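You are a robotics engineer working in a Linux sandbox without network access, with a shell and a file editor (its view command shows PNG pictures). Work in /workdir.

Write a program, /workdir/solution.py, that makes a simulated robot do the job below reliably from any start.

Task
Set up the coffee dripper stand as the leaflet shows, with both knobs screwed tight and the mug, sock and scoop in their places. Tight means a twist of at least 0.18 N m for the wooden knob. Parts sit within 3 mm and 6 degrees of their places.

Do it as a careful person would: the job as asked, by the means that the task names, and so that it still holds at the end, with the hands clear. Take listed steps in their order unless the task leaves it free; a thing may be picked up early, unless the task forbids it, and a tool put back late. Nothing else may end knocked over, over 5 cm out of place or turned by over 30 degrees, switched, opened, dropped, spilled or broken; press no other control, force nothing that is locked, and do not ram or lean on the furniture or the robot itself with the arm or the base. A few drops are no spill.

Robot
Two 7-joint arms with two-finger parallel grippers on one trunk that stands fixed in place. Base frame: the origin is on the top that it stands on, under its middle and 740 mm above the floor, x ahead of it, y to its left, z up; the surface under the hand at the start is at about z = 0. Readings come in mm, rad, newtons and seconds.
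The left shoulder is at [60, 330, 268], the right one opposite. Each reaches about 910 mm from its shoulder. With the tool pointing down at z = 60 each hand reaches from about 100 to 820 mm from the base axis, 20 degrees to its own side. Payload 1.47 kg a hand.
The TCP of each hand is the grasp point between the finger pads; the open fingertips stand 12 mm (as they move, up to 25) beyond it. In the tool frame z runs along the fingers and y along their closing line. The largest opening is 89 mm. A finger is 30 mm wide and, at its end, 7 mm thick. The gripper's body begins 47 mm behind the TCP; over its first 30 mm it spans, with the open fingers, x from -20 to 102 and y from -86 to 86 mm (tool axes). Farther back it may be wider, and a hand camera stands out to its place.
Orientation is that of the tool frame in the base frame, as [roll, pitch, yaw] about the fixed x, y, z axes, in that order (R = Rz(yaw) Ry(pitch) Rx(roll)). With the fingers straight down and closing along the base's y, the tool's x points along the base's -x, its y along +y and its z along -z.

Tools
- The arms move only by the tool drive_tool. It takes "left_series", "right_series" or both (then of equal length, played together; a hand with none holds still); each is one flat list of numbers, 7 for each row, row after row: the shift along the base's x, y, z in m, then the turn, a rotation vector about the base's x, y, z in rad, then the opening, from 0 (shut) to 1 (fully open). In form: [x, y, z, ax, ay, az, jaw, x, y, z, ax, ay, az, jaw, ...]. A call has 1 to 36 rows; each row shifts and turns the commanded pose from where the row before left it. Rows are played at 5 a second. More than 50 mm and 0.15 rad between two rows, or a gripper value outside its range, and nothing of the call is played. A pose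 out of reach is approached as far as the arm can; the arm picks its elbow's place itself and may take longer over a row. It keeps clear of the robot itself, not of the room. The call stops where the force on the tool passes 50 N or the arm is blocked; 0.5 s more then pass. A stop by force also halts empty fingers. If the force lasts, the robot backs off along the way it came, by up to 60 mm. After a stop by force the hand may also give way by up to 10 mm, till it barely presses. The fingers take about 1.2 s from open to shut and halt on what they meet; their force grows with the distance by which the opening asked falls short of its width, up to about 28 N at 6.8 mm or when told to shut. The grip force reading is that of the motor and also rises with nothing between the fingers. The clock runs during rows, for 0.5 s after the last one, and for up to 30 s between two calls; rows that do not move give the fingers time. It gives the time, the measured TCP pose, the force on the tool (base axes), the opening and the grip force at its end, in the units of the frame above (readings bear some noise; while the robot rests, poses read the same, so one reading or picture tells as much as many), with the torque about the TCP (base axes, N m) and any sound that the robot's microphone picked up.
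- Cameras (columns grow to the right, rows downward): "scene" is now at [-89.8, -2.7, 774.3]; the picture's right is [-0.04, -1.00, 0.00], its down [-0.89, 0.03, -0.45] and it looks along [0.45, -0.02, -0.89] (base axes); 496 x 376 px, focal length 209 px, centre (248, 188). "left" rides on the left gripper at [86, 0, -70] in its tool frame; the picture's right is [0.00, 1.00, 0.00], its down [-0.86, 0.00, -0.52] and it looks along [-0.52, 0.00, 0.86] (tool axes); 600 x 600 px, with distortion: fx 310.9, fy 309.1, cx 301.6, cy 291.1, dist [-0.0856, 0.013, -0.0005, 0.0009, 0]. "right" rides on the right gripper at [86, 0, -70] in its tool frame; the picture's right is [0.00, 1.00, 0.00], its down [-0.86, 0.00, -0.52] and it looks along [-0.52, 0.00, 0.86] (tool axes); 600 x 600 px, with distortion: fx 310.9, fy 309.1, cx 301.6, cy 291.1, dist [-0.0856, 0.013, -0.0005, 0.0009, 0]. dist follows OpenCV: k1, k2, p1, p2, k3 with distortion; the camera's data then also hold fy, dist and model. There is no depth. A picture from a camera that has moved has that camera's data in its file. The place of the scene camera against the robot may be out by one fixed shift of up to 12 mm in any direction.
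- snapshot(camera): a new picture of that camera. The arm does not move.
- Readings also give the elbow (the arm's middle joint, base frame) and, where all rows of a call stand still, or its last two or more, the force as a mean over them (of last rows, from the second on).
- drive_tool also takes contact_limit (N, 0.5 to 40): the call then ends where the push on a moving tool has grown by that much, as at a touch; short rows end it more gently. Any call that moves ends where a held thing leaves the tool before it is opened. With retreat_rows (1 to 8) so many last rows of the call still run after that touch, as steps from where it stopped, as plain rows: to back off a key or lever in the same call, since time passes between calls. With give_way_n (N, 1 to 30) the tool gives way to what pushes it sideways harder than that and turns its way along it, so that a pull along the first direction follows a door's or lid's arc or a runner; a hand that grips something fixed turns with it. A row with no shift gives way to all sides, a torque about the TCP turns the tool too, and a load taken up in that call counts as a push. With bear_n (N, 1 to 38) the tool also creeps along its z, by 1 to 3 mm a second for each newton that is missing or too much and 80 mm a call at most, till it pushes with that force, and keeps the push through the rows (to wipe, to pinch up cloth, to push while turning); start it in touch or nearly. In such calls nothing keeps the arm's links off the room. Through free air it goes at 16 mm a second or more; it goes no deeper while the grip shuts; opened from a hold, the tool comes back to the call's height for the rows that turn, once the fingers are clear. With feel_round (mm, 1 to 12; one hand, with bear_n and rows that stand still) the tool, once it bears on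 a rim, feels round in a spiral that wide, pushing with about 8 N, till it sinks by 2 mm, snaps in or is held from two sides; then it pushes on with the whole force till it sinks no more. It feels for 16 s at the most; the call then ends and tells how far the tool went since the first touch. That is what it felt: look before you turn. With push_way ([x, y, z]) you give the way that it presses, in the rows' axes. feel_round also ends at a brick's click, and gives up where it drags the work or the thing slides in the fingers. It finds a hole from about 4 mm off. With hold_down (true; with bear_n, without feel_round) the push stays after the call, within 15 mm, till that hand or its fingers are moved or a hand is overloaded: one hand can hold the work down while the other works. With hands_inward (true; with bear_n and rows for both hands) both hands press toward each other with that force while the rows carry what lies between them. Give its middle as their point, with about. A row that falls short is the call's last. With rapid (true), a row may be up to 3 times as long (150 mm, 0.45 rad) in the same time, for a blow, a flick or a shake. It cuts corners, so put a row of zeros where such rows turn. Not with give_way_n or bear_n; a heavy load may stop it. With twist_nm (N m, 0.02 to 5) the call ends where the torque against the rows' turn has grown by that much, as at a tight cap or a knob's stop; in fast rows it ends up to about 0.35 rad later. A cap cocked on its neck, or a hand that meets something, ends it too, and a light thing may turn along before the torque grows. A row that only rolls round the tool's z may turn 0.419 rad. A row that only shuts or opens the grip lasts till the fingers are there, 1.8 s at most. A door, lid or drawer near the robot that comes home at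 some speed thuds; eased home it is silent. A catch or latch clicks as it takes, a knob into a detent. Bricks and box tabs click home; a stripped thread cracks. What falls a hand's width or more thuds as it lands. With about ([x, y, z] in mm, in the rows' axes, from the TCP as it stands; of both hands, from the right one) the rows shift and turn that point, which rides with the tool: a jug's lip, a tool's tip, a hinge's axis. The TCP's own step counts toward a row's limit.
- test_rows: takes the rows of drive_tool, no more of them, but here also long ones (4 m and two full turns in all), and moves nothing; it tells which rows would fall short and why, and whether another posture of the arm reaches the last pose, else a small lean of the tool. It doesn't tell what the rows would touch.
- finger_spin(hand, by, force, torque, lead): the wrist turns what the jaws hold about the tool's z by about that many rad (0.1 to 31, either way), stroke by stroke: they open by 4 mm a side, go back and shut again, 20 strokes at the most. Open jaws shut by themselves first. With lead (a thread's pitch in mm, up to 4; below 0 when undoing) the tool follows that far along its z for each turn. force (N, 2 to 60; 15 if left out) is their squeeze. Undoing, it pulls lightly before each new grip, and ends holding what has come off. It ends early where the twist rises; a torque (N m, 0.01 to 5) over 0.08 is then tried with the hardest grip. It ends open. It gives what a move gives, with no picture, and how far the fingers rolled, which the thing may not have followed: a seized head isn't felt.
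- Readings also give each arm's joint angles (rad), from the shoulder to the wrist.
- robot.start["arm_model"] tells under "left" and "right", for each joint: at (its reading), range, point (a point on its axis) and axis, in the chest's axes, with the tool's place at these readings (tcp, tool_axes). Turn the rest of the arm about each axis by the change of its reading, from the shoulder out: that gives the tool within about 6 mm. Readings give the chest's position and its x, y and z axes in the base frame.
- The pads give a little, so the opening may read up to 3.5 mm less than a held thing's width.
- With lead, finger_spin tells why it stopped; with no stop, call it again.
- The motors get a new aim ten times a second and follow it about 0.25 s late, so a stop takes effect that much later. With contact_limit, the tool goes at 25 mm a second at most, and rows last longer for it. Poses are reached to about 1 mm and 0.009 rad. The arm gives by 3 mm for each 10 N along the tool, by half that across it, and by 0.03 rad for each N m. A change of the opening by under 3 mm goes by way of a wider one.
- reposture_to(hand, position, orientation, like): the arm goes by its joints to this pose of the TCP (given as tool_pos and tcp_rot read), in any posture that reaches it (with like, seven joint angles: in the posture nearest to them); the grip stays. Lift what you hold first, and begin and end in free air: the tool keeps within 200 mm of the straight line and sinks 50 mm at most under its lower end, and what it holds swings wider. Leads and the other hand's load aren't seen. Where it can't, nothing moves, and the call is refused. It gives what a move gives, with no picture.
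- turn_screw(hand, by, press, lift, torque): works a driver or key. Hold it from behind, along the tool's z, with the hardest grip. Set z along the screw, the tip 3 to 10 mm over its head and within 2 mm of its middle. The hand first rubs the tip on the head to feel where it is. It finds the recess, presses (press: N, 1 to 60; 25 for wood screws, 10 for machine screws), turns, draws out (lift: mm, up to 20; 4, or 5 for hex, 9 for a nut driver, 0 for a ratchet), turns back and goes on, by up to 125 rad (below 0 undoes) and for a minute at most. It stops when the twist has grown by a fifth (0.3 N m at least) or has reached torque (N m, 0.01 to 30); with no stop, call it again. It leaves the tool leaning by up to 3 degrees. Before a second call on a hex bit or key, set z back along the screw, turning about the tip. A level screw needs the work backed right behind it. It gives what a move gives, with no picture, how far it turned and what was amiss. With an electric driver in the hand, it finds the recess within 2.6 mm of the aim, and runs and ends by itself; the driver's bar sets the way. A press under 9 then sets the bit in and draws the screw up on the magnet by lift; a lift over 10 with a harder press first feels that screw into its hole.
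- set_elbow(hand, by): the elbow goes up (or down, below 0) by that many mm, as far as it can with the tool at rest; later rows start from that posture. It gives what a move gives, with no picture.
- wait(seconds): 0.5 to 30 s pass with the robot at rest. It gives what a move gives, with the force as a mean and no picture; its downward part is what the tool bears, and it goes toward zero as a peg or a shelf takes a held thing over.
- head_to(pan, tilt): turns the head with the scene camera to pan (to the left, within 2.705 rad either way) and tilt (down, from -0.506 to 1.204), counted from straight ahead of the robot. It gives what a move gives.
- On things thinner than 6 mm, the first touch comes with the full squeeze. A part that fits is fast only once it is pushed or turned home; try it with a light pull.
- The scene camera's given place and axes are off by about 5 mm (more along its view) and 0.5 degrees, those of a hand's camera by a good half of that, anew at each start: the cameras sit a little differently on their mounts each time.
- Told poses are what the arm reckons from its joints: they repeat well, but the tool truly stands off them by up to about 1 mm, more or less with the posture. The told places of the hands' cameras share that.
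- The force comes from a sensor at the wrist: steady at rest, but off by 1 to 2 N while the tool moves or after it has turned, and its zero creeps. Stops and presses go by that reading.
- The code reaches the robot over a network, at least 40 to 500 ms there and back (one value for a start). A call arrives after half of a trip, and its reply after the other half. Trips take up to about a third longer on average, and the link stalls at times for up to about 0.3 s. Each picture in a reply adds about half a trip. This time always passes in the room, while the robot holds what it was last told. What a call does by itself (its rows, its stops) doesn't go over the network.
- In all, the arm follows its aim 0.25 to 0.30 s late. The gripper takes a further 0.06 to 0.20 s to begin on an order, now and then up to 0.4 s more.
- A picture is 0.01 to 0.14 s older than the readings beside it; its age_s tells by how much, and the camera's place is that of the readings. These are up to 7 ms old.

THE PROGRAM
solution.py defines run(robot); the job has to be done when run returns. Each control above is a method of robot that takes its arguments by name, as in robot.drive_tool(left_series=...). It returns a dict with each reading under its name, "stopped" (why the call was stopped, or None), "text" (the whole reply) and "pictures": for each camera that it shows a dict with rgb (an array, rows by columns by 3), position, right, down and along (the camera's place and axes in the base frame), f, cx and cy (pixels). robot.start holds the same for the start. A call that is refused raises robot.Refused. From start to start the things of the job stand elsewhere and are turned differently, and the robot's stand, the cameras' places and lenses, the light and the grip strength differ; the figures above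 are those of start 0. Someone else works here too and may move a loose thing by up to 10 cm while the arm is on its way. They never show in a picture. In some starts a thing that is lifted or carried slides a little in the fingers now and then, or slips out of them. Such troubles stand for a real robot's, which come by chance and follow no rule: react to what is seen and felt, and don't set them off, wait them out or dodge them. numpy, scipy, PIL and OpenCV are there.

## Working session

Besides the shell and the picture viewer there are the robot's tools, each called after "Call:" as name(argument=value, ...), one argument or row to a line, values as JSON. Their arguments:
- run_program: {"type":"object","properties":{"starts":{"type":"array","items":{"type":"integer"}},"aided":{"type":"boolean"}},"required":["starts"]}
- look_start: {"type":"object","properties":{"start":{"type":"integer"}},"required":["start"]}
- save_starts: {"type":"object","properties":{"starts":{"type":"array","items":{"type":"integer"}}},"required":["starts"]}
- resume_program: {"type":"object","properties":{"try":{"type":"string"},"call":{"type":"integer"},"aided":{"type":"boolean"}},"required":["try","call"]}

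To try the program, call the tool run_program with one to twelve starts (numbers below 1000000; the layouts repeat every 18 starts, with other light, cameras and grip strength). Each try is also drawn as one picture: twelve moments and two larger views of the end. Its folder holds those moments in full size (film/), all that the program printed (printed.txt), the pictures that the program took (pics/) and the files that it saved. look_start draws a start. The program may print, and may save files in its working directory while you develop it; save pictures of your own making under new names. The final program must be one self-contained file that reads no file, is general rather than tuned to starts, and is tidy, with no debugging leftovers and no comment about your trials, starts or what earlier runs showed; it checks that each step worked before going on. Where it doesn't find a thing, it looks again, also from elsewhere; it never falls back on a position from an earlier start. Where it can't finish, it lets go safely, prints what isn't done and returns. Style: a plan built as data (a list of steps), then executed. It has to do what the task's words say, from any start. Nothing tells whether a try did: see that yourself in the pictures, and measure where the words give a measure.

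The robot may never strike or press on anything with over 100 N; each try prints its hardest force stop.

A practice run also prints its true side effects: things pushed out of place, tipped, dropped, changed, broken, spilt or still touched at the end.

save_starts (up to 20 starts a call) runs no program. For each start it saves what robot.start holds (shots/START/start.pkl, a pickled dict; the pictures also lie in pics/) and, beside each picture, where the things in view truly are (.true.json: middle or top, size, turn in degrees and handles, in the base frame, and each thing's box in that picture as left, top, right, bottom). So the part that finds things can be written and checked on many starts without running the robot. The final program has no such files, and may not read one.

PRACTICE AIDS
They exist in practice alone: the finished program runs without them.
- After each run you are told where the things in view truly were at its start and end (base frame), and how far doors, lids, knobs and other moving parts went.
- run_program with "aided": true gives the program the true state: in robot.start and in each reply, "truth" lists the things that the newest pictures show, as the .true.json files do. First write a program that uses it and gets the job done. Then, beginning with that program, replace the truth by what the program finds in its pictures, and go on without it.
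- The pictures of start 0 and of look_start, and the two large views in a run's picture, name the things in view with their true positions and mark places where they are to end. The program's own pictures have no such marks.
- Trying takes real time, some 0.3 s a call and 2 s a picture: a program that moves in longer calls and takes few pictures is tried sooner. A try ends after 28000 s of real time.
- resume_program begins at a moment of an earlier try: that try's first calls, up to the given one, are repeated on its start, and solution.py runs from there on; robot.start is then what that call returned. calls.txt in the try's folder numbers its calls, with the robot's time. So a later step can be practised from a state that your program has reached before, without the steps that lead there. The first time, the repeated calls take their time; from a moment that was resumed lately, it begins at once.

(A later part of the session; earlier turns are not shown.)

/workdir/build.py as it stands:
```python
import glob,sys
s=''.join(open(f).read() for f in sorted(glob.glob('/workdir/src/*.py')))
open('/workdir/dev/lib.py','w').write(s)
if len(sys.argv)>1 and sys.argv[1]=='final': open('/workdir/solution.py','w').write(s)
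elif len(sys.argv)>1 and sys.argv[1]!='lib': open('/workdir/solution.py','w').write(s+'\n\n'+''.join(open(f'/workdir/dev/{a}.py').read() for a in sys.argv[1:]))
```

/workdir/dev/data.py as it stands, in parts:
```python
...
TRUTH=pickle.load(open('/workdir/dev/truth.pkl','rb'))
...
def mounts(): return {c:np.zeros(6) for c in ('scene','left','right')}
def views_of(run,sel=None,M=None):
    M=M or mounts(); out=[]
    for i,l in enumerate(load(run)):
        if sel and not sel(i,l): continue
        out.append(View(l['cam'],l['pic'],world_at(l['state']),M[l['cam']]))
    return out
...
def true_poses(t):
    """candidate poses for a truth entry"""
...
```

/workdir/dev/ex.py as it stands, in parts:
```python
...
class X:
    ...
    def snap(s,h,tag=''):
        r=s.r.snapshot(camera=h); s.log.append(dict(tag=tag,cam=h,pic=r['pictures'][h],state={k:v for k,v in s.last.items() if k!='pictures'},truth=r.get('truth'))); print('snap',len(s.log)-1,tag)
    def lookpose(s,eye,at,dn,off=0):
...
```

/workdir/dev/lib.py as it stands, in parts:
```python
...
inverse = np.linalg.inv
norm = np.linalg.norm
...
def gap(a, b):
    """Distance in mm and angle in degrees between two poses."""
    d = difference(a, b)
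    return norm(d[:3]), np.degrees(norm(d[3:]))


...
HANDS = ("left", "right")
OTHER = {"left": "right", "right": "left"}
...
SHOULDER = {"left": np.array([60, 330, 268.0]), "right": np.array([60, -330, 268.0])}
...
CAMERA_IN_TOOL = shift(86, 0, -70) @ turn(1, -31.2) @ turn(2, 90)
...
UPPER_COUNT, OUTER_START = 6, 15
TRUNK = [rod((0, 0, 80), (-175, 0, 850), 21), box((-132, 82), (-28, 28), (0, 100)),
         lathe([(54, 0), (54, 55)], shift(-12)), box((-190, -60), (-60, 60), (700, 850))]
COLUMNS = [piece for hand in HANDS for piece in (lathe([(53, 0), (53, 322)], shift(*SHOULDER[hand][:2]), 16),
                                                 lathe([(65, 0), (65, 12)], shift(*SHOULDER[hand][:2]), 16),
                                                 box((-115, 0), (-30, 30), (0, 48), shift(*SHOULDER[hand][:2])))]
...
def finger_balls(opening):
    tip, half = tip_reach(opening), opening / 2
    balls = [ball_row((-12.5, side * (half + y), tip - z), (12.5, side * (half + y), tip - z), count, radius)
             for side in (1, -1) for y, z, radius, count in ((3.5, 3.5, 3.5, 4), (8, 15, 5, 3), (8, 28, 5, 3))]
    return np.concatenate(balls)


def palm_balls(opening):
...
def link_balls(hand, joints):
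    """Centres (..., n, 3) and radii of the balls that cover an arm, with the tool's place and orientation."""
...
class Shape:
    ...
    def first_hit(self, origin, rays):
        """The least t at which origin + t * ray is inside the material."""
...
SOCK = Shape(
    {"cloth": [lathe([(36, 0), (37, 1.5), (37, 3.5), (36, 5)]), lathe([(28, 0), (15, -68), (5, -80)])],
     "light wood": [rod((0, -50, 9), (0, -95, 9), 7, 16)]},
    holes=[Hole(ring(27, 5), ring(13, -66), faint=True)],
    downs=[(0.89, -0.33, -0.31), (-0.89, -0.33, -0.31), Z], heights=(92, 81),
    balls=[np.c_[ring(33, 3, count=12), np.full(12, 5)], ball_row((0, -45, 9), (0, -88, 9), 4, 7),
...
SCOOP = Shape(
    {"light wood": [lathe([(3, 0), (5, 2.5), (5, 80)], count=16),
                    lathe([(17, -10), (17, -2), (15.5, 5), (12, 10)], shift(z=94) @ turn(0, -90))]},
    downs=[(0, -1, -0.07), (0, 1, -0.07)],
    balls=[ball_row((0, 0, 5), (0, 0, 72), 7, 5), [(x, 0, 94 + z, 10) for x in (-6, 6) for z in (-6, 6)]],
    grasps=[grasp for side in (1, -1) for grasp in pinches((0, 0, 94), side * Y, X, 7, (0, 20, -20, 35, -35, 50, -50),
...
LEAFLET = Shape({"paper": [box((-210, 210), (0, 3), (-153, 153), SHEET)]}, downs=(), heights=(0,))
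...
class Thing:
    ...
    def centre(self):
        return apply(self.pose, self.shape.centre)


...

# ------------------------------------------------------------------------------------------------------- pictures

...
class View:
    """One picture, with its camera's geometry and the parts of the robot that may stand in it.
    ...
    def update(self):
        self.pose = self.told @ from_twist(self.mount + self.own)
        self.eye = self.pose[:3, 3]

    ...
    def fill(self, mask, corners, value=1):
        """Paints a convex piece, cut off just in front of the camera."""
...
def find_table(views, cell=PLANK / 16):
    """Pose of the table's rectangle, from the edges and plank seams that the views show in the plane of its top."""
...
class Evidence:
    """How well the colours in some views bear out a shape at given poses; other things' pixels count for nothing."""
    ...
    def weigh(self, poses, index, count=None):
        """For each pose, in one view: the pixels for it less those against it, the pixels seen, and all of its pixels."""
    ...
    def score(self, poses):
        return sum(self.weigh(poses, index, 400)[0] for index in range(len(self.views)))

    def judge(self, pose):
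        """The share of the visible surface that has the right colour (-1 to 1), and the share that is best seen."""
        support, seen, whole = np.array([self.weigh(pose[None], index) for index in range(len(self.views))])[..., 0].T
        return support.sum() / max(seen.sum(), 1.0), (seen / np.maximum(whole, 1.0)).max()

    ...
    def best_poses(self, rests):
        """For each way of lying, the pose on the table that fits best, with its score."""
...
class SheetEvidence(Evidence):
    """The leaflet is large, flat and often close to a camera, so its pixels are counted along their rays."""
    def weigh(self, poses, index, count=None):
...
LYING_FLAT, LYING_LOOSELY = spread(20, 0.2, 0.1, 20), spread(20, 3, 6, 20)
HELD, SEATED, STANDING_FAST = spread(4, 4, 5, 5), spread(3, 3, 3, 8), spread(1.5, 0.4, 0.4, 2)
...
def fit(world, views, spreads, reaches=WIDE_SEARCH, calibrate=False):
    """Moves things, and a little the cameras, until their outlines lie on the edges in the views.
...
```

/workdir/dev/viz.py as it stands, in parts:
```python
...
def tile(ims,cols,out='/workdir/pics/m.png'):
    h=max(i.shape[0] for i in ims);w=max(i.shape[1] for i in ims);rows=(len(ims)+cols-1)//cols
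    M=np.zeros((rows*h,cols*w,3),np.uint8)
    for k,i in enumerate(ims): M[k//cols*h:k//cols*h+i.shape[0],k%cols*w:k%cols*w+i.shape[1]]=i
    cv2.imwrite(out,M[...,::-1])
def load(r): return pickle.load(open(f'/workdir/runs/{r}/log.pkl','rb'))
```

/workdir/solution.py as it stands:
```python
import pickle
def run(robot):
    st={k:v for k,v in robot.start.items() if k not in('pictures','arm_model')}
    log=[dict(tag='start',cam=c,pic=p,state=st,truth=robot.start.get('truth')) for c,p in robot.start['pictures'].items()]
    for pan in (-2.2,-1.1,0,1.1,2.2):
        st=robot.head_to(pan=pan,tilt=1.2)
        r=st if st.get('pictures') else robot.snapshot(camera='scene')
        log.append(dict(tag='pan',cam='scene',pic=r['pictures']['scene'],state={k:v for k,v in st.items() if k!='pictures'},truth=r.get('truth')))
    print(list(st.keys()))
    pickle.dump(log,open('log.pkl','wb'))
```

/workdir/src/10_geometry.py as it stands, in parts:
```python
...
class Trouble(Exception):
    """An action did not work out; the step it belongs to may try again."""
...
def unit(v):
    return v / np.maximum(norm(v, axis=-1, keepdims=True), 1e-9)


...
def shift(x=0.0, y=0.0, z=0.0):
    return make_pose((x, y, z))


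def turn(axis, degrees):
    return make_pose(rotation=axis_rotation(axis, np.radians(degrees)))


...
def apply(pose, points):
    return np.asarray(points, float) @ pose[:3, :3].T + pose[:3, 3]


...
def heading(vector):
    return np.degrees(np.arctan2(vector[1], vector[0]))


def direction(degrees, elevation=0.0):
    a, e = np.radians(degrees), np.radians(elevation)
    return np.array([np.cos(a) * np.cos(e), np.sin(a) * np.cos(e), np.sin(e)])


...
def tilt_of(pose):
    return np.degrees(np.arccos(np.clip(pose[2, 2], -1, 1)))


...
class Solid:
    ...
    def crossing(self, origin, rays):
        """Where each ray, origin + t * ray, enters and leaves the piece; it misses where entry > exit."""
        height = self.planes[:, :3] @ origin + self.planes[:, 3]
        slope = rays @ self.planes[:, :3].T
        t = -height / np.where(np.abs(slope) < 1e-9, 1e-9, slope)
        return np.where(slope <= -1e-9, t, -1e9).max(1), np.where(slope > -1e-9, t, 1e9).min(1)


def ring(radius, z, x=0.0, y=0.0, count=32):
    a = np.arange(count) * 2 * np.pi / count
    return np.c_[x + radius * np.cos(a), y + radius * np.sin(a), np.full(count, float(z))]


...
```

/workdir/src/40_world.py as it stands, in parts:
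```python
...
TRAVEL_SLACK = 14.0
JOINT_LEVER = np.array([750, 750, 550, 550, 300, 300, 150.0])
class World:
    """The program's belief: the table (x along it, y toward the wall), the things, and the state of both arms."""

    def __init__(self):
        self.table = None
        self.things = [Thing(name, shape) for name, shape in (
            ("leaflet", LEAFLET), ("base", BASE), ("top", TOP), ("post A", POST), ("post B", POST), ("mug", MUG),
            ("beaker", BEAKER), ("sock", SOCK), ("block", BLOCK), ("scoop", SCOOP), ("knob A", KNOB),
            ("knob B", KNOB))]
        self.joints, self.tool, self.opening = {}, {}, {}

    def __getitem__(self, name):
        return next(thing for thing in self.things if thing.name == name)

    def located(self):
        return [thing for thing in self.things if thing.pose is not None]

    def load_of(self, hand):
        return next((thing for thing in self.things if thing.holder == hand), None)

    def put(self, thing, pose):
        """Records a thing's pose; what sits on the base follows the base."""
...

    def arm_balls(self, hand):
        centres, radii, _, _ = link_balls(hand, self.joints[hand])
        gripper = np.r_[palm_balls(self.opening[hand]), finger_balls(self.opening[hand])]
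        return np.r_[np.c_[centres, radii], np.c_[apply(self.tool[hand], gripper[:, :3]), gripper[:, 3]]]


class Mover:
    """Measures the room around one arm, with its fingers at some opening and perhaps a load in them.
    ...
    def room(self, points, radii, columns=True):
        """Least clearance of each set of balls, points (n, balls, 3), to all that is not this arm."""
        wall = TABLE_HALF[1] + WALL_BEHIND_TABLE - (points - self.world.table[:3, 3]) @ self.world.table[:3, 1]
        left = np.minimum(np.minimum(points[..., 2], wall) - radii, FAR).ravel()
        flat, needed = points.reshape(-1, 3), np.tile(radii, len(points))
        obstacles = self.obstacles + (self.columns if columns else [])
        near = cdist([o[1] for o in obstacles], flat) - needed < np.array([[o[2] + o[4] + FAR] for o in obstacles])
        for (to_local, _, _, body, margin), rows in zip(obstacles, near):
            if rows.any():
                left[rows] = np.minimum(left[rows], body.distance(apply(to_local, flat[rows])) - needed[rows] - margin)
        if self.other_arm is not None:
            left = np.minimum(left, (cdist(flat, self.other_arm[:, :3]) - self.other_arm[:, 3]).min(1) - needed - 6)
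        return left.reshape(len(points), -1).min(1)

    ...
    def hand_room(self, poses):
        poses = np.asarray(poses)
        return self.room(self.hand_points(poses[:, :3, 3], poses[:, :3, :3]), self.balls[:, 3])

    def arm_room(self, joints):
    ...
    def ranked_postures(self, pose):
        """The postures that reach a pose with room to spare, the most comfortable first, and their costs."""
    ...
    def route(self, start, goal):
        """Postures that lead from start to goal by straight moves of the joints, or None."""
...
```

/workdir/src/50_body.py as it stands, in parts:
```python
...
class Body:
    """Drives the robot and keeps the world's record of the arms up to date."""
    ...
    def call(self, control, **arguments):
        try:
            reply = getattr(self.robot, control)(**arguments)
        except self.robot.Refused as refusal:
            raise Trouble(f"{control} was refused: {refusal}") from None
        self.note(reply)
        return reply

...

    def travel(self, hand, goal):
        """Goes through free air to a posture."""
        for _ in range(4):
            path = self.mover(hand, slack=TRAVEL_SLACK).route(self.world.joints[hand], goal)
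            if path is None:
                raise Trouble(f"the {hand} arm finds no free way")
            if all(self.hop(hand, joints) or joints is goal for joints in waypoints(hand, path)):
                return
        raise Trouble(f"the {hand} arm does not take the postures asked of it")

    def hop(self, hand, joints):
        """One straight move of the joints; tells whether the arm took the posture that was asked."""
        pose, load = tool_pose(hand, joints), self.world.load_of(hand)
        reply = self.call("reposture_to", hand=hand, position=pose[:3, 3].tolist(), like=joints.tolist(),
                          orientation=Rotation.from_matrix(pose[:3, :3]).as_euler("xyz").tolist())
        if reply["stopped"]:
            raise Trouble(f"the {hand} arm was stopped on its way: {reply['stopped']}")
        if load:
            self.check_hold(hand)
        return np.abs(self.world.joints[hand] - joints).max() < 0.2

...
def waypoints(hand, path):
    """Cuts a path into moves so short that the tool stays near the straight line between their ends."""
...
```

```bash
cd /workdir; python3 - <<'E'
f='src/40_world.py'; s=open(f).read()
s=s.replace('''        self.table = None
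''','''        self.table, self.floor = None, 0.0
''')
s=s.replace('''    """The program's belief: the table (x along it, y toward the wall), the things, and the state of both arms."""
''','''    """The program's belief: the table (x along it, y toward the wall), the things, and the state of both arms.

    The arms keep above `floor`, which is raised for as long as there may be things that have not been found.
    """
''')
s=s.replace("np.minimum(points[..., 2], wall)","np.minimum(points[..., 2] - self.world.floor, wall)")
s=s.replace('''    def arm_balls(self, hand):
        centres, radii, _, _ = link_balls(hand, self.joints[hand])
        gripper = np.r_[palm_balls(self.opening[hand]), finger_balls(self.opening[hand])]
        return np.r_[np.c_[centres, radii], np.c_[apply(self.tool[hand], gripper[:, :3]), gripper[:, 3]]]
''','''    def arm_balls(self, hand, joints=None):
        """Rows of (x, y, z, radius) that cover an arm and its gripper, as it stands or in another posture."""
        centres, radii, position, rotation = link_balls(hand, self.joints[hand] if joints is None else joints)
        gripper = np.r_[palm_balls(self.opening[hand]), finger_balls(self.opening[hand])]
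        return np.r_[np.c_[centres, radii], np.c_[gripper[:, :3] @ rotation.T + position, gripper[:, 3]]]
''')
open(f,'w').write(s)
f='src/50_body.py'; s=open(f).read()
s=s.replace('''    def hop(self, hand, joints):''','''    def make_way(self, hand, needed):
        """Takes an idle arm away from the postures that the other arm is going to need."""
        busy = np.concatenate([self.world.arm_balls(OTHER[hand], joints) for joints in needed])

        def distance(joints):
            balls = self.world.arm_balls(hand, joints)[UPPER_COUNT:]
            return (cdist(balls[:, :3], busy[:, :3]) - busy[:, 3] - balls[:, 3:]).min()

        now = self.world.joints[hand]
        if distance(now) > 70:
            return
        parked = np.array([(swing, lift, 0, bend, 0, np.pi - lift - bend, now[6]) for swing in np.arange(-2.8, 2.9, 0.35)
                           for lift, bend in ((-0.3, 1.9), (-0.3, 1.3), (-0.7, 1.9), (-0.7, 1.2))])
        parked = parked[self.mover(hand, slack=2 * TRAVEL_SLACK).arm_room(parked) >= 0]
        costs = [np.abs(joints - now) @ JOINT_LEVER / 25 - min(distance(joints), 170) for joints in parked]
        self.travel_to_first(hand, parked[np.argsort(costs)[:4]])

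    def travel_to_first(self, hand, goals):
        """Goes to the first of some postures to which there is a free way."""
        for goal in goals:
            if self.mover(hand, slack=TRAVEL_SLACK).route(self.world.joints[hand], goal):
                return self.travel(hand, goal)
        raise Trouble(f"the {hand} arm finds no place to go to")

    def hop(self, hand, joints):''')
open(f,'w').write(s)
E
cat > src/66_eyes.py <<'E'


# ---------------------------------------------------------------------------------------------------------- looking

HEAD_PANS, HEAD_TILT = (-2.2, -1.1, 0.0, 1.1, 2.2), 1.2
TALLEST_LOOSE_THING = 115.0
SURVEY_TARGETS = [(x, y, 0) for y in (-150, 170) for x in (-360, 0, 360)]
FROM_HIGH_ABOVE = [(elevation, distance) for distance in (450, 380, 520) for elevation in (80, 65, 50)]
FROM_ABOVE = [(elevation, distance) for distance in (240, 300, 380) for elevation in (75, 60, 45)]
FROM_THE_SIDE = [(elevation, distance) for distance in (220, 280, 350) for elevation in (25, 38, 12, 52)]


def viewing_pose(target, azimuth, elevation, distance, roll):
    """The tool pose from which the hand's camera sees a target a little above the fingers."""
    facing = shift(*target) @ turn(2, azimuth) @ turn(1, 90 - elevation) @ shift(z=distance) @ turn(0, 180)
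    return facing @ turn(2, roll) @ turn(0, -15) @ inverse(CAMERA_IN_TOOL)


def hidden_share(world, hand, eye, points, sought):
    """The share of some points that the other arm, the trunk or things other than those sought hide from an eye."""
    rays, balls = points - eye, world.arm_balls(OTHER[hand])
    along = np.clip((balls[:, :3] - eye) @ rays.T / (rays ** 2).sum(1), 0, 1)
    hidden = (norm(eye + along[..., None] * rays - balls[:, None, :3], axis=2) < balls[:, 3:] + 2).any(0)
    for solid in TRUNK + COLUMNS:
        enter, leave = solid.crossing(eye, rays)
        hidden |= (enter < leave) & (leave > 0) & (enter < 1)
    for thing in world.located():
        near = norm(np.cross(thing.centre - eye, unit(rays)), axis=1).min() < thing.shape.radius
        if near and thing not in sought:
            hidden |= thing.shape.first_hit(apply(inverse(thing.pose), eye), rays @ thing.pose[:3, :3]) < 0.99
    return hidden.mean()


def viewpoints(world, hand, points, stances, sought=(), earlier=()):
    """(cost, posture) pairs from which a hand sees some points, the best first.

    stances lists (elevation, distance) in order of preference. The line of sight should differ from the earlier ones.
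    """
    target, mover = points.mean(0), Mover(world, hand, world.opening[hand], slack=TRAVEL_SLACK + 4)
    poses, costs = [], []
    for (rank, (elevation, distance)), azimuth in itertools.product(enumerate(stances), range(0, 360, 20)):
        sight = direction(azimuth, elevation)
        rolled = np.array([viewing_pose(target, azimuth, elevation, distance, roll) for roll in range(0, 360, 45)])
        reach = norm(rolled[:, :3, 3] - 240 * rolled[:, :3, 2] - SHOULDER[hand], axis=1)
        rolled = rolled[(reach > 200) & (reach < 680)]
        rolled = rolled[mover.hand_room(rolled) >= 0] if len(rolled) else rolled
        if len(rolled):
            sameness = max([abs(sight @ unit(view.eye - target)) for view in earlier], default=0)
            cost = 0.12 * rank + 8 * max(sameness - 0.55, 0)
            cost += 6 * hidden_share(world, hand, target + distance * sight, points, sought)
            poses += list(rolled)
            costs += [cost] * len(rolled)
    effort = [np.dot(gap(world.tool[hand], pose), (1 / 600, 1 / 150)) + 0.5 * max(pose[2, 2] + 0.3, 0) for pose in poses]
    found = []
    for index in np.argsort(np.add(costs, effort))[:150]:
        joints, strain = mover.ranked_postures(poses[index])
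        if len(joints):
            found.append((costs[index] + 0.5 * effort[index] + 0.6 * strain[0], joints[0]))
        if len(found) >= 12:
            break
    return sorted(found, key=lambda entry: entry[0])


def landmarks_of(thing):
    return apply(thing.pose, thing.shape.dots[:24])


def looseness(thing):
    return LYING_LOOSELY if thing.shape in (SOCK, SCOOP) or 3 < tilt_of(thing.pose) < 87 else LYING_FLAT


def is_borne_out(support, least=0.55):
    share, count = support
    return share >= least and count >= 15


class Eyes:
    """Takes pictures and keeps the world's record of the things up to date."""

    def __init__(self, body):
        self.body, self.world = body, body.world
        self.mounts = {camera: np.zeros(6) for camera in ("scene", *HANDS)}

    def picture(self, camera):
        reply = self.body.call("snapshot", camera=camera)
        return View(camera, reply["pictures"][camera], self.world, self.mounts[camera])

    def look(self, points, stances, sought=(), earlier=(), hands=HANDS):
        """Takes a picture of some points with whichever free hand gets the better view."""
        options = sorted([(cost, hand, joints) for hand in hands if not self.world.load_of(hand)
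                          for cost, joints in viewpoints(self.world, hand, points, stances, sought, earlier)],
                         key=lambda option: option[0])
        for _, hand, joints in options[:6]:
            if self.body.try_travel(hand, joints):
                return self.picture(hand)
        raise Trouble("no hand can get a view")

    def find_room(self):
        """Finds the table and the leaflet, which stands with its back to the wall."""
        world, views = self.world, [self.picture(hand) for hand in HANDS]
        for pan in HEAD_PANS:
            self.body.call("head_to", pan=pan, tilt=HEAD_TILT)
            views.append(self.picture("scene"))
        world.table, world.floor, leaflet = find_table(views[2:]), TALLEST_LOOSE_THING, world["leaflet"]
        evidence = SheetEvidence(world, views, leaflet)
        for _, pose in evidence.best_poses(LEAFLET.starts):
            leaflet.pose = pose if evidence.judge(pose)[0] > 0.2 else None
        if world.table[:3, 1] @ (-X if leaflet.pose is None else leaflet.pose[:3, 1]) < 0:
            world.table = world.table @ turn(2, 180)
        return views[:2]

    def search(self, thing, views, rests):
        """Looks for a thing in some views; tells whether it was found."""
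        evidence = Evidence(self.world, views, thing)
        found = evidence.best_poses(rests)
        poses = [pose for score, pose in found if score > 0.6 * found[0][0] and evidence.judge(pose)[0] > 0.25]
        if not self.choose(thing, views, poses):
            thing.pose = None
        return thing.pose is not None

    def choose(self, thing, views, poses):
        """Fits a thing from each of some poses and from their lookalikes, and keeps what the edges bear out best."""
        results, own = [], [view.own for view in views]
        for pose in [pose @ change for pose in poses for change in [np.eye(4)] + thing.shape.lookalikes]:
            self.world.put(thing, pose)
            support = fit(self.world, views, {thing: HELD if thing.holder else looseness(thing)})[thing]
            results.append((support[0] * support[1] ** 0.25, support, thing.pose))
            for view, twist in zip(views, own):
                view.own = twist
                view.update()
        results = [result for result in results if is_borne_out(result[1], 0.5)]
        if results:
            self.world.put(thing, max(results, key=lambda result: result[0])[2])
        return bool(results)

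    def survey(self, views):
        """Looks over the table, front first, until all things are found or every part of it was seen twice."""
        world, targets = self.world, apply(self.world.table, SURVEY_TARGETS)
        world.floor = TALLEST_LOOSE_THING
        for count, target in enumerate([*targets, *targets]):
            try:
                views.append(self.look(target + ring(150, 0, count=8), FROM_HIGH_ABOVE,
                                       earlier=views[-len(targets):][:1] if count >= len(targets) else ()))
            except Trouble:
                continue
            if count >= 2:
                missing = [thing for thing in world.things if thing.pose is None and thing.shape is not LEAFLET]
                if all([self.search(thing, views, thing.shape.starts) for thing in missing]):
                    break
        world.floor = 0.0

    def calibrate(self):
        """Learns how the hands' cameras sit on their mounts, from views of the base from several sides."""
        base, views = self.world["base"], []
        for hand in HANDS:
            for stances in (FROM_ABOVE, FROM_ABOVE[::-1], FROM_ABOVE):
                views.append(self.look(landmarks_of(base), stances, [base], views[-2:], [hand]))
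        self.choose(base, views, [base.pose])
        seen = [thing for thing in self.world.located() if norm(thing.centre - base.centre) < 300]
        return fit(self.world, views, {thing: looseness(thing) for thing in seen}, calibrate=True)
E
python3 - <<'E'
f='/workdir/src/50_body.py'; s=open(f).read()
old=s[s.index("    def travel(self, hand, goal):"):s.index("    def make_way(")]
new='''    def try_travel(self, hand, goal):
        """Goes through free air to a posture; tells whether there was a free way."""
        for _ in range(4):
            path = self.mover(hand, slack=TRAVEL_SLACK).route(self.world.joints[hand], goal)
            if path is None:
                return False
            if all(self.hop(hand, joints) or joints is goal for joints in waypoints(hand, path)):
                return True
        raise Trouble(f"the {hand} arm does not take the postures asked of it")

'''
s=s.replace(old,new)
old=s[s.index("        self.travel_to_first(hand, parked"):s.index("    def hop(")]
new='''        if not any(self.try_travel(hand, joints) for joints in parked[np.argsort(costs)[:4]]):
            raise Trouble(f"the {hand} arm cannot make way")

'''
s=s.replace(old,new)
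open(f,'w').write(s)
E
cat > dev/logged.py <<'E'
import pickle, time, traceback
np.set_printoptions(precision=2, suppress=True, linewidth=170)
LOG = []
_picture = Eyes.picture
def _logged(self, camera):
    reply = self.body.call("snapshot", camera=camera)
    w = self.world
    LOG.append(dict(cam=camera, pic=reply["pictures"][camera], truth=reply.get("truth"), tag='', table=w.table, mounts={k: v.copy() for k, v in self.mounts.items()},
                    things={t.name: (t.pose, t.holder, t.in_tool, t.seat) for t in w.things},
                    state={k: v for k, v in self.body.readings.items() if k not in ("pictures", "arm_model", "truth")}))
    return View(camera, reply["pictures"][camera], self.world, self.mounts[camera])
Eyes.picture = _logged
def save_log(): pickle.dump(LOG, open('log.pkl', 'wb'))
def show(w):
    for t in w.things:
        print('  ', t.name, None if t.pose is None else (t.centre.round(1), round(heading(t.pose[:3, 0]), 1), round(tilt_of(t.pose), 1)))
E
cat > dev/r_survey.py <<'E'
def run(robot):
    w = World(); body = Body(robot, w); eyes = Eyes(body); t0 = time.process_time()
    try:
        views = eyes.find_room(); print('room', body.readings['clock'], time.process_time() - t0)
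        eyes.survey(views); print('survey', len(views), body.readings['clock'], time.process_time() - t0); show(w)
        r = eyes.calibrate(); print('cal', body.readings['clock'], time.process_time() - t0, {t.name: (round(a, 2), int(b)) for t, (a, b) in r.items()}); print(eyes.mounts); show(w)
    except Exception:
        traceback.print_exc()
    save_log()
E
python3 build.py logged r_survey
```

```text
(no output)
```

Call:
run_program(
  starts=[0,5,15],
  aided=true,
)

```text
start 0: the program ran to its end; ended at 82 s after 36 calls; force stops 0; side effects: none; picture: runs/011_start0/film.png
truly, at the start (base frame, mm): dripper base middle [194.0, 159.0, 11.0], turned 143.0 degrees; dripper post middle [214.0, -31.0, 10.0], turned 48.0 degrees; dripper post middle [182.0, -102.0, 10.0], turned 45.0 degrees; dripper top middle [347.0, 319.0, 7.0], turned -146.0 degrees; enamel mug middle [204.0, -267.0, 33.0], turned -47.0 degrees; cotton coffee sock middle [380.0, 66.0, 15.0], turned 176.0 degrees; coffee scoop middle [558.0, 120.0, 9.0], turned -17.0 degrees; wooden knob middle [460.0, -106.0, 13.0], turned -75.0 degrees; wooden knob middle [401.0, 215.0, 13.0], turned -40.0 degrees; leaflet middle [282.0, 536.0, 133.0], turned 47.0 degrees; scoop block middle [679.0, 283.0, 13.0], turned 45.0 degrees; clay beaker middle [64.0, -106.0, 46.0], turned 45.0 degrees
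truly, at the end (base frame, mm): dripper base middle [194.0, 159.0, 11.0], turned 143.0 degrees; dripper post middle [214.0, -31.0, 10.0], turned 48.0 degrees; dripper post middle [182.0, -102.0, 10.0], turned 45.0 degrees; dripper top middle [347.0, 319.0, 7.0], turned -146.0 degrees; enamel mug middle [204.0, -267.0, 33.0], turned -47.0 degrees; cotton coffee sock middle [380.0, 66.0, 15.0], turned 176.0 degrees; coffee scoop middle [558.0, 120.0, 9.0], turned -17.0 degrees; wooden knob middle [460.0, -106.0, 13.0], turned -75.0 degrees; wooden knob middle [401.0, 215.0, 13.0], turned -40.0 degrees; leaflet middle [282.0, 536.0, 133.0], turned 47.0 degrees
room 10.5 8.535361043
survey 5 27.4 48.833488431
   leaflet (array([300.1, 540.5, 131.8]), np.float64(47.1), np.float64(0.0))
   base (array([191.8, 163.2,  11.1]), np.float64(142.6), np.float64(0.0))
   top (array([342.3, 322.3,   7.2]), np.float64(34.1), np.float64(0.0))
   post A (array([211.9, -28.6,  10. ]), np.float64(64.9), np.float64(90.0))
   post B (array([179.8, -99.5,  10. ]), np.float64(-172.5), np.float64(90.0))
   mug (array([ 201.9, -266.1,   33. ]), np.float64(-47.2), np.float64(0.0))
   beaker (array([  62.9, -103.8,   46. ]), np.float64(0.6), np.float64(0.0))
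   sock (array([378.4,  68.2,  17.4]), np.float64(176.3), np.float64(72.2))
   block (array([678. , 285.5,  13. ]), np.float64(-135.1), np.float64(0.0))
   scoop (array([555. , 121.7,  10.9]), np.float64(-16.7), np.float64(86.9))
   knob A (array([399.5, 218.3,  12.5]), np.float64(1.7), np.float64(0.0))
   knob B (array([ 458.6, -104.7,   12.5]), np.float64(1.1), np.float64(0.0))
Traceback (most recent call last):
  File "solution.py", line 1508, in run
    r = eyes.calibrate(); print('cal', body.readings['clock'], time.process_time() - t0, {t.name: (round(a, 2), int(b)) for t, (a, b) in r.items()}); print(eyes.mounts); show(w)
  File "solution.py", line 1481, in calibrate
    views.append(self.look(landmarks_of(base), stances, [base], views[-2:], [hand]))
                 ~~~~~~~~~^^^^^^^^^^^^^^^^^^^^^^^^^^^^^^^^^^^^^^^^^^^^^^^^^^^^^^^^^
  File "solution.py", line 1418, in look
    if self.body.try_travel(hand, joints):
       ~~~~~~~~~~~~~~~~~~~~^^^^^^^^^^^^^^
  File "solution.py", line 840, in try_travel
    if all(self.hop(hand, joints) or joints is goal for joints in waypoints(hand, path)):
       ~~~^^^^^^^^^^^^^^^^^^^^^^^^^^^^^^^^^^^^^^^^^^^^^^^^^^^^^^^^^^^^^^^^^^^^^^^^^^^^^^
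  File "solution.py", line 840, in <genexpr>
    if all(self.hop(hand, joints) or joints is goal for joints in waypoints(hand, path)):
           ~~~~~~~~^^^^^^^^^^^^^^
  File "solution.py", line 865, in hop
    reply = self.call("reposture_to", hand=hand, position=pose[:3, 3].tolist(), like=joints.tolist(),
  File "solution.py", line 794, in call
    raise Trouble(f"{control} was refused: {refusal}") from None
<run_path>.Trouble: reposture_to was refused: it found no way there; nothing moved

start 5: the program ran to its end; ended at 202 s after 49 calls; force stops 0; side effects: none; picture: runs/011_start5/film.png
truly, at the start (base frame, mm): dripper base middle [189.0, 184.0, 11.0], turned 144.0 degrees; dripper post middle [161.0, -39.0, 10.0], turned 57.0 degrees; dripper post middle [140.0, -119.0, 10.0], turned 45.0 degrees; dripper top middle [464.0, 101.0, 7.0], turned 57.0 degrees; enamel mug middle [267.0, 8.0, 33.0], turned -65.0 degrees; cotton coffee sock middle [-13.0, -171.0, 60.0], turned -2.0 degrees; coffee scoop middle [725.0, 314.0, 9.0], turned -7.0 degrees; wooden knob middle [546.0, 345.0, 13.0], turned 98.0 degrees; wooden knob middle [604.0, 180.0, 13.0], turned 81.0 degrees; leaflet middle [373.0, 477.0, 133.0], turned 27.0 degrees; scoop block middle [608.0, 283.0, 13.0], turned 45.0 degrees
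truly, at the end (base frame, mm): dripper base middle [189.0, 184.0, 11.0], turned 144.0 degrees; dripper post middle [161.0, -39.0, 10.0], turned 57.0 degrees; dripper post middle [140.0, -119.0, 10.0], turned 45.0 degrees; dripper top middle [464.0, 101.0, 7.0], turned 57.0 degrees; enamel mug middle [267.0, 8.0, 33.0], turned -65.0 degrees; cotton coffee sock middle [-13.0, -171.0, 60.0], turned -2.0 degrees; coffee scoop middle [725.0, 314.0, 9.0], turned -7.0 degrees; wooden knob middle [546.0, 345.0, 13.0], turned 98.0 degrees; wooden knob middle [604.0, 180.0, 13.0], turned 81.0 degrees; clay beaker middle [-12.0, -142.0, 46.0], turned 6.0 degrees; leaflet middle [373.0, 477.0, 133.0], turned 27.0 degrees
truly, parts that move: inner terrace door slides from 0 (shut) to 2200 (open) mm: 1150 at the start, 1150 to 1150 on the way, 1150 at the end; middle terrace door slides from 0 (shut) to 1120 (open) mm: 0 at the start, 0 to 0 on the way, 0 at the end
room 14.3 7.773502177
survey 8 137.3 135.678873565
   leaflet (array([310.7, 568.5, 131.8]), np.float64(-105.5), np.float64(0.0))
   base (array([189.5, 183.1,  10.9]), np.float64(144.2), np.float64(0.0))
   top (array([465.4, 101.5,   6.9]), np.float64(-122.7), np.float64(0.0))
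   post A (array([166.4, -44.8,  10. ]), np.float64(48.7), np.float64(90.0))
   post B (array([ 140.4, -122.4,   10. ]), np.float64(-21.9), np.float64(90.0))
   mug (array([266.9,   4.5,  33. ]), np.float64(-65.8), np.float64(0.0))
   beaker (array([ -13.4, -144.6,   46. ]), np.float64(5.1), np.float64(0.0))
   sock (array([ -13.6, -173.5,   57.5]), np.float64(-1.9), np.float64(0.9))
   block (array([609.4, 283.9,  13. ]), np.float64(-134.5), np.float64(0.0))
   scoop (array([725.5, 314.8,   8.6]), np.float64(-6.7), np.float64(87.2))
   knob A (array([546.7, 346.9,  12.5]), np.float64(-0.2), np.float64(0.0))
   knob B (array([604.6, 182.1,  12.4]), np.float64(-0.3), np.float64(0.0))
Traceback (most recent call last):
  File "solution.py", line 1508, in run
    r = eyes.calibrate(); print('cal', body.readings['clock'], time.process_time() - t0, {t.name: (round(a, 2), int(b)) for t, (a, b) in r.items()}); print(eyes.mounts); show(w)
  File "solution.py", line 1481, in calibrate
    views.append(self.look(landmarks_of(base), stances, [base], views[-2:], [hand]))
                 ~~~~~~~~~^^^^^^^^^^^^^^^^^^^^^^^^^^^^^^^^^^^^^^^^^^^^^^^^^^^^^^^^^
  File "solution.py", line 1418, in look
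    if self.body.try_travel(hand, joints):
       ~~~~~~~~~~~~~~~~~~~~^^^^^^^^^^^^^^
  File "solution.py", line 840, in try_travel
    if all(self.hop(hand, joints) or joints is goal for joints in waypoints(hand, path)):
       ~~~^^^^^^^^^^^^^^^^^^^^^^^^^^^^^^^^^^^^^^^^^^^^^^^^^^^^^^^^^^^^^^^^^^^^^^^^^^^^^^
  File "solution.py", line 840, in <genexpr>
    if all(self.hop(hand, joints) or joints is goal for joints in waypoints(hand, path)):
           ~~~~~~~~^^^^^^^^^^^^^^
  File "solution.py", line 865, in hop
    reply = self.call("reposture_to", hand=hand, position=pose[:3, 3].tolist(), like=joints.tolist(),
  File "solution.py", line 794, in call
    raise Trouble(f"{control} was refused: {refusal}") from None
<run_path>.Trouble: reposture_to was refused: it found no way there; nothing moved

start 15: the program ran to its end; ended at 164 s after 60 calls; force stops 0; side effects: none; picture: runs/011_start15/film.png
truly, at the start (base frame, mm): dripper base middle [140.0, 102.0, 11.0], turned 95.0 degrees; dripper post middle [244.0, -39.0, 10.0], turned 143.0 degrees; dripper post middle [388.0, -57.0, 10.0], turned 131.0 degrees; dripper top middle [-110.0, 227.0, 7.0], turned 68.0 degrees; enamel mug middle [456.0, 102.0, 33.0], turned -52.0 degrees; cotton coffee sock middle [559.0, -156.0, 15.0], turned 103.0 degrees; coffee scoop middle [207.0, 278.0, 9.0], turned -144.0 degrees; wooden knob middle [295.0, 222.0, 13.0], turned -115.0 degrees; clay beaker middle [389.0, -219.0, 46.0], turned 135.0 degrees
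truly, at the end (base frame, mm): dripper base middle [140.0, 102.0, 11.0], turned 95.0 degrees; dripper post middle [244.0, -39.0, 10.0], turned 143.0 degrees; dripper top middle [-110.0, 227.0, 7.0], turned 68.0 degrees; coffee scoop middle [207.0, 278.0, 9.0], turned -144.0 degrees; wooden knob middle [295.0, 222.0, 13.0], turned -115.0 degrees; scoop block middle [0.0, 396.0, 13.0], turned 135.0 degrees; leaflet middle [-249.0, 14.0, 133.0], turned 136.0 degrees
truly, parts that move: inner terrace door slides from 0 (shut) to 2200 (open) mm: 1150 at the start, 1150 to 1150 on the way, 1150 at the end; middle terrace door slides from 0 (shut) to 1120 (open) mm: 0 at the start, 0 to 0 on the way, 0 at the end
room 13.7 9.468052749
survey 10 115.1 62.941837859
   leaflet (array([-238.5,   20.9,  131.8]), np.float64(136.3), np.float64(0.0))
   base (array([140.8, 102.1,  11. ]), np.float64(95.3), np.float64(0.0))
   top (array([-108.7,  227.9,    7. ]), np.float64(67.8), np.float64(0.0))
   post A (array([387.4, -56.4,  10.1]), np.float64(45.7), np.float64(90.0))
   post B (array([244.2, -37.9,  10.1]), np.float64(30.7), np.float64(90.0))
   mug (array([456.6, 103.2,  33.1]), np.float64(-54.7), np.float64(0.0))
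   beaker (array([ 387.6, -217.2,   46. ]), np.float64(3.9), np.float64(0.0))
   sock (array([ 556.5, -154.8,   18.6]), np.float64(104.0), np.float64(72.0))
   block (array([  2.7, 397.1,  13. ]), np.float64(-135.2), np.float64(0.0))
   scoop (array([208.3, 278. ,  12.2]), np.float64(-144.3), np.float64(84.9))
   knob A (array([295.2, 222.8,  12.6]), np.float64(0.4), np.float64(0.0))
   knob B (array([ 98.7, 438.7,  12.5]), np.float64(178.7), np.float64(180.0))
cal 163.8 72.46069808499999 {'base': (np.float64(0.97), 1900), 'top': (np.float64(0.83), 363), 'post A': (np.float64(0.95), 305), 'post B': (np.float64(0.95), 827), 'scoop': (np.float64(0.99), 422), 'knob A': (np.float64(1.0), 111)}
{'scene': array([0., 0., 0., 0., 0., 0.]), 'left': array([ 1.01, -1.03, -1.47,  0.  ,  0.  ,  0.  ]), 'right': array([-1.48, -0.86, -0.38, -0.  ,  0.  , -0.  ])}
   leaflet (array([-238.5,   20.9,  131.8]), np.float64(136.3), np.float64(0.0))
   base (array([138.3, 102.8,  11.6]), np.float64(95.4), np.float64(0.1))
   top (array([-113.5,  228.2,    7. ]), np.float64(68.1), np.float64(0.1))
   post A (array([388.6, -57.5,  10. ]), np.float64(39.9), np.float64(90.1))
   post B (array([243.9, -39.3,  10.1]), np.float64(40.5), np.float64(90.1))
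   mug (array([456.6, 103.2,  33.1]), np.float64(-54.7), np.float64(0.0))
   beaker (array([ 387.6, -217.2,   46. ]), np.float64(3.9), np.float64(0.0))
   sock (array([ 556.5, -154.8,   18.6]), np.float64(104.0), np.float64(72.0))
   block (array([  2.7, 397.1,  13. ]), np.float64(-135.2), np.float64(0.0))
   scoop (array([205.7, 279.8,   9. ]), np.float64(-144.1), np.float64(86.4))
   knob A (array([293.9, 223.2,  12.3]), np.float64(4.7), np.float64(0.0))
   knob B (array([ 98.7, 438.7,  12.5]), np.float64(178.7), np.float64(180.0))
```

```bash
cd /workdir; ls src dev; tail -4 runs/011_start0/calls.txt; tail -4 runs/011_start5/calls.txt; cd dev; cat > t.py <<'E'
from data import *
import time
L=load('011_start5')
V=views_of('011_start5',lambda i,l:i<7)
w=World(); w.table=L[8]['table']; print(w.table[:2,3],heading(w.table[:3,0]))
ev=SheetEvidence(w,V,w['leaflet']); b=ev.best_poses(LEAFLET.starts); p=b[0][1]
tp=[true_poses(t)[0] for t in TRUTH[5] if t['name']=='leaflet'][0]
print(b[0][0],p[:2,3],heading(p[:3,0]),ev.score(tp[None]),ev.judge(p),ev.judge(tp))
print([ (ev.weigh(tp[None],i)[0].round(),ev.weigh(p[None],i)[0].round()) for i in range(len(V))])
ims=[]
for k in (0,1,4,5):
    v=V[k]
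    im=v.rgb.astype(np.uint8).copy(); m=np.repeat((127+127*ev.maps[k][0][1:-1,1:-1])[...,None],3,2).astype(np.uint8).copy()
    for pose,c in((tp,(0,255,0)),(p,(255,0,0))):
        mk=np.zeros(im.shape[:2],np.uint8); v.fill(mk,apply(pose,LEAFLET.corners)); h=cv2.findContours(mk,0,2)[0]
        cv2.polylines(im,h,True,c,2);cv2.polylines(m,h,True,c,2)
    ims+=[cv2.resize(im,(300,250)),cv2.resize(m,(300,250))]
tile(ims,4)
E
python3 t.py
```

```text
dev:
__pycache__
data.py
ex.py
kin.py
lib.py
logged.py
ovl.py
r_survey.py
t.py
t2.py
tables.pkl
truth.pkl
viz.py

src:
10_geometry.py
20_arm.py
30_parts.py
40_world.py
50_body.py
60_views.py
62_search.py
64_fit.py
66_eyes.py
32 76.5 s reposture_to
33 76.6 s snapshot
34 79.8 s reposture_to
35 82.1 s reposture_to
45 194.7 s reposture_to
46 195.1 s snapshot
47 199.0 s reposture_to
48 201.7 s reposture_to
[196.5 178.9] -136.0
413.9659064674377 [328.76 563.55] -105.46640211174356 [-106871.71] (np.float64(0.6991775158573599), np.float64(0.09848484848484848)) (np.float64(-0.8223500296284326), np.float64(0.9742990654205608))
[(array([-109299.]), array([0.])), (array([0.]), array([0.])), (array([0.]), array([0.])), (array([1145.]), array([0.])), (array([1480.]), array([600.])), (array([119.]), array([64.])), (array([16.]), array([-48.]))]
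```

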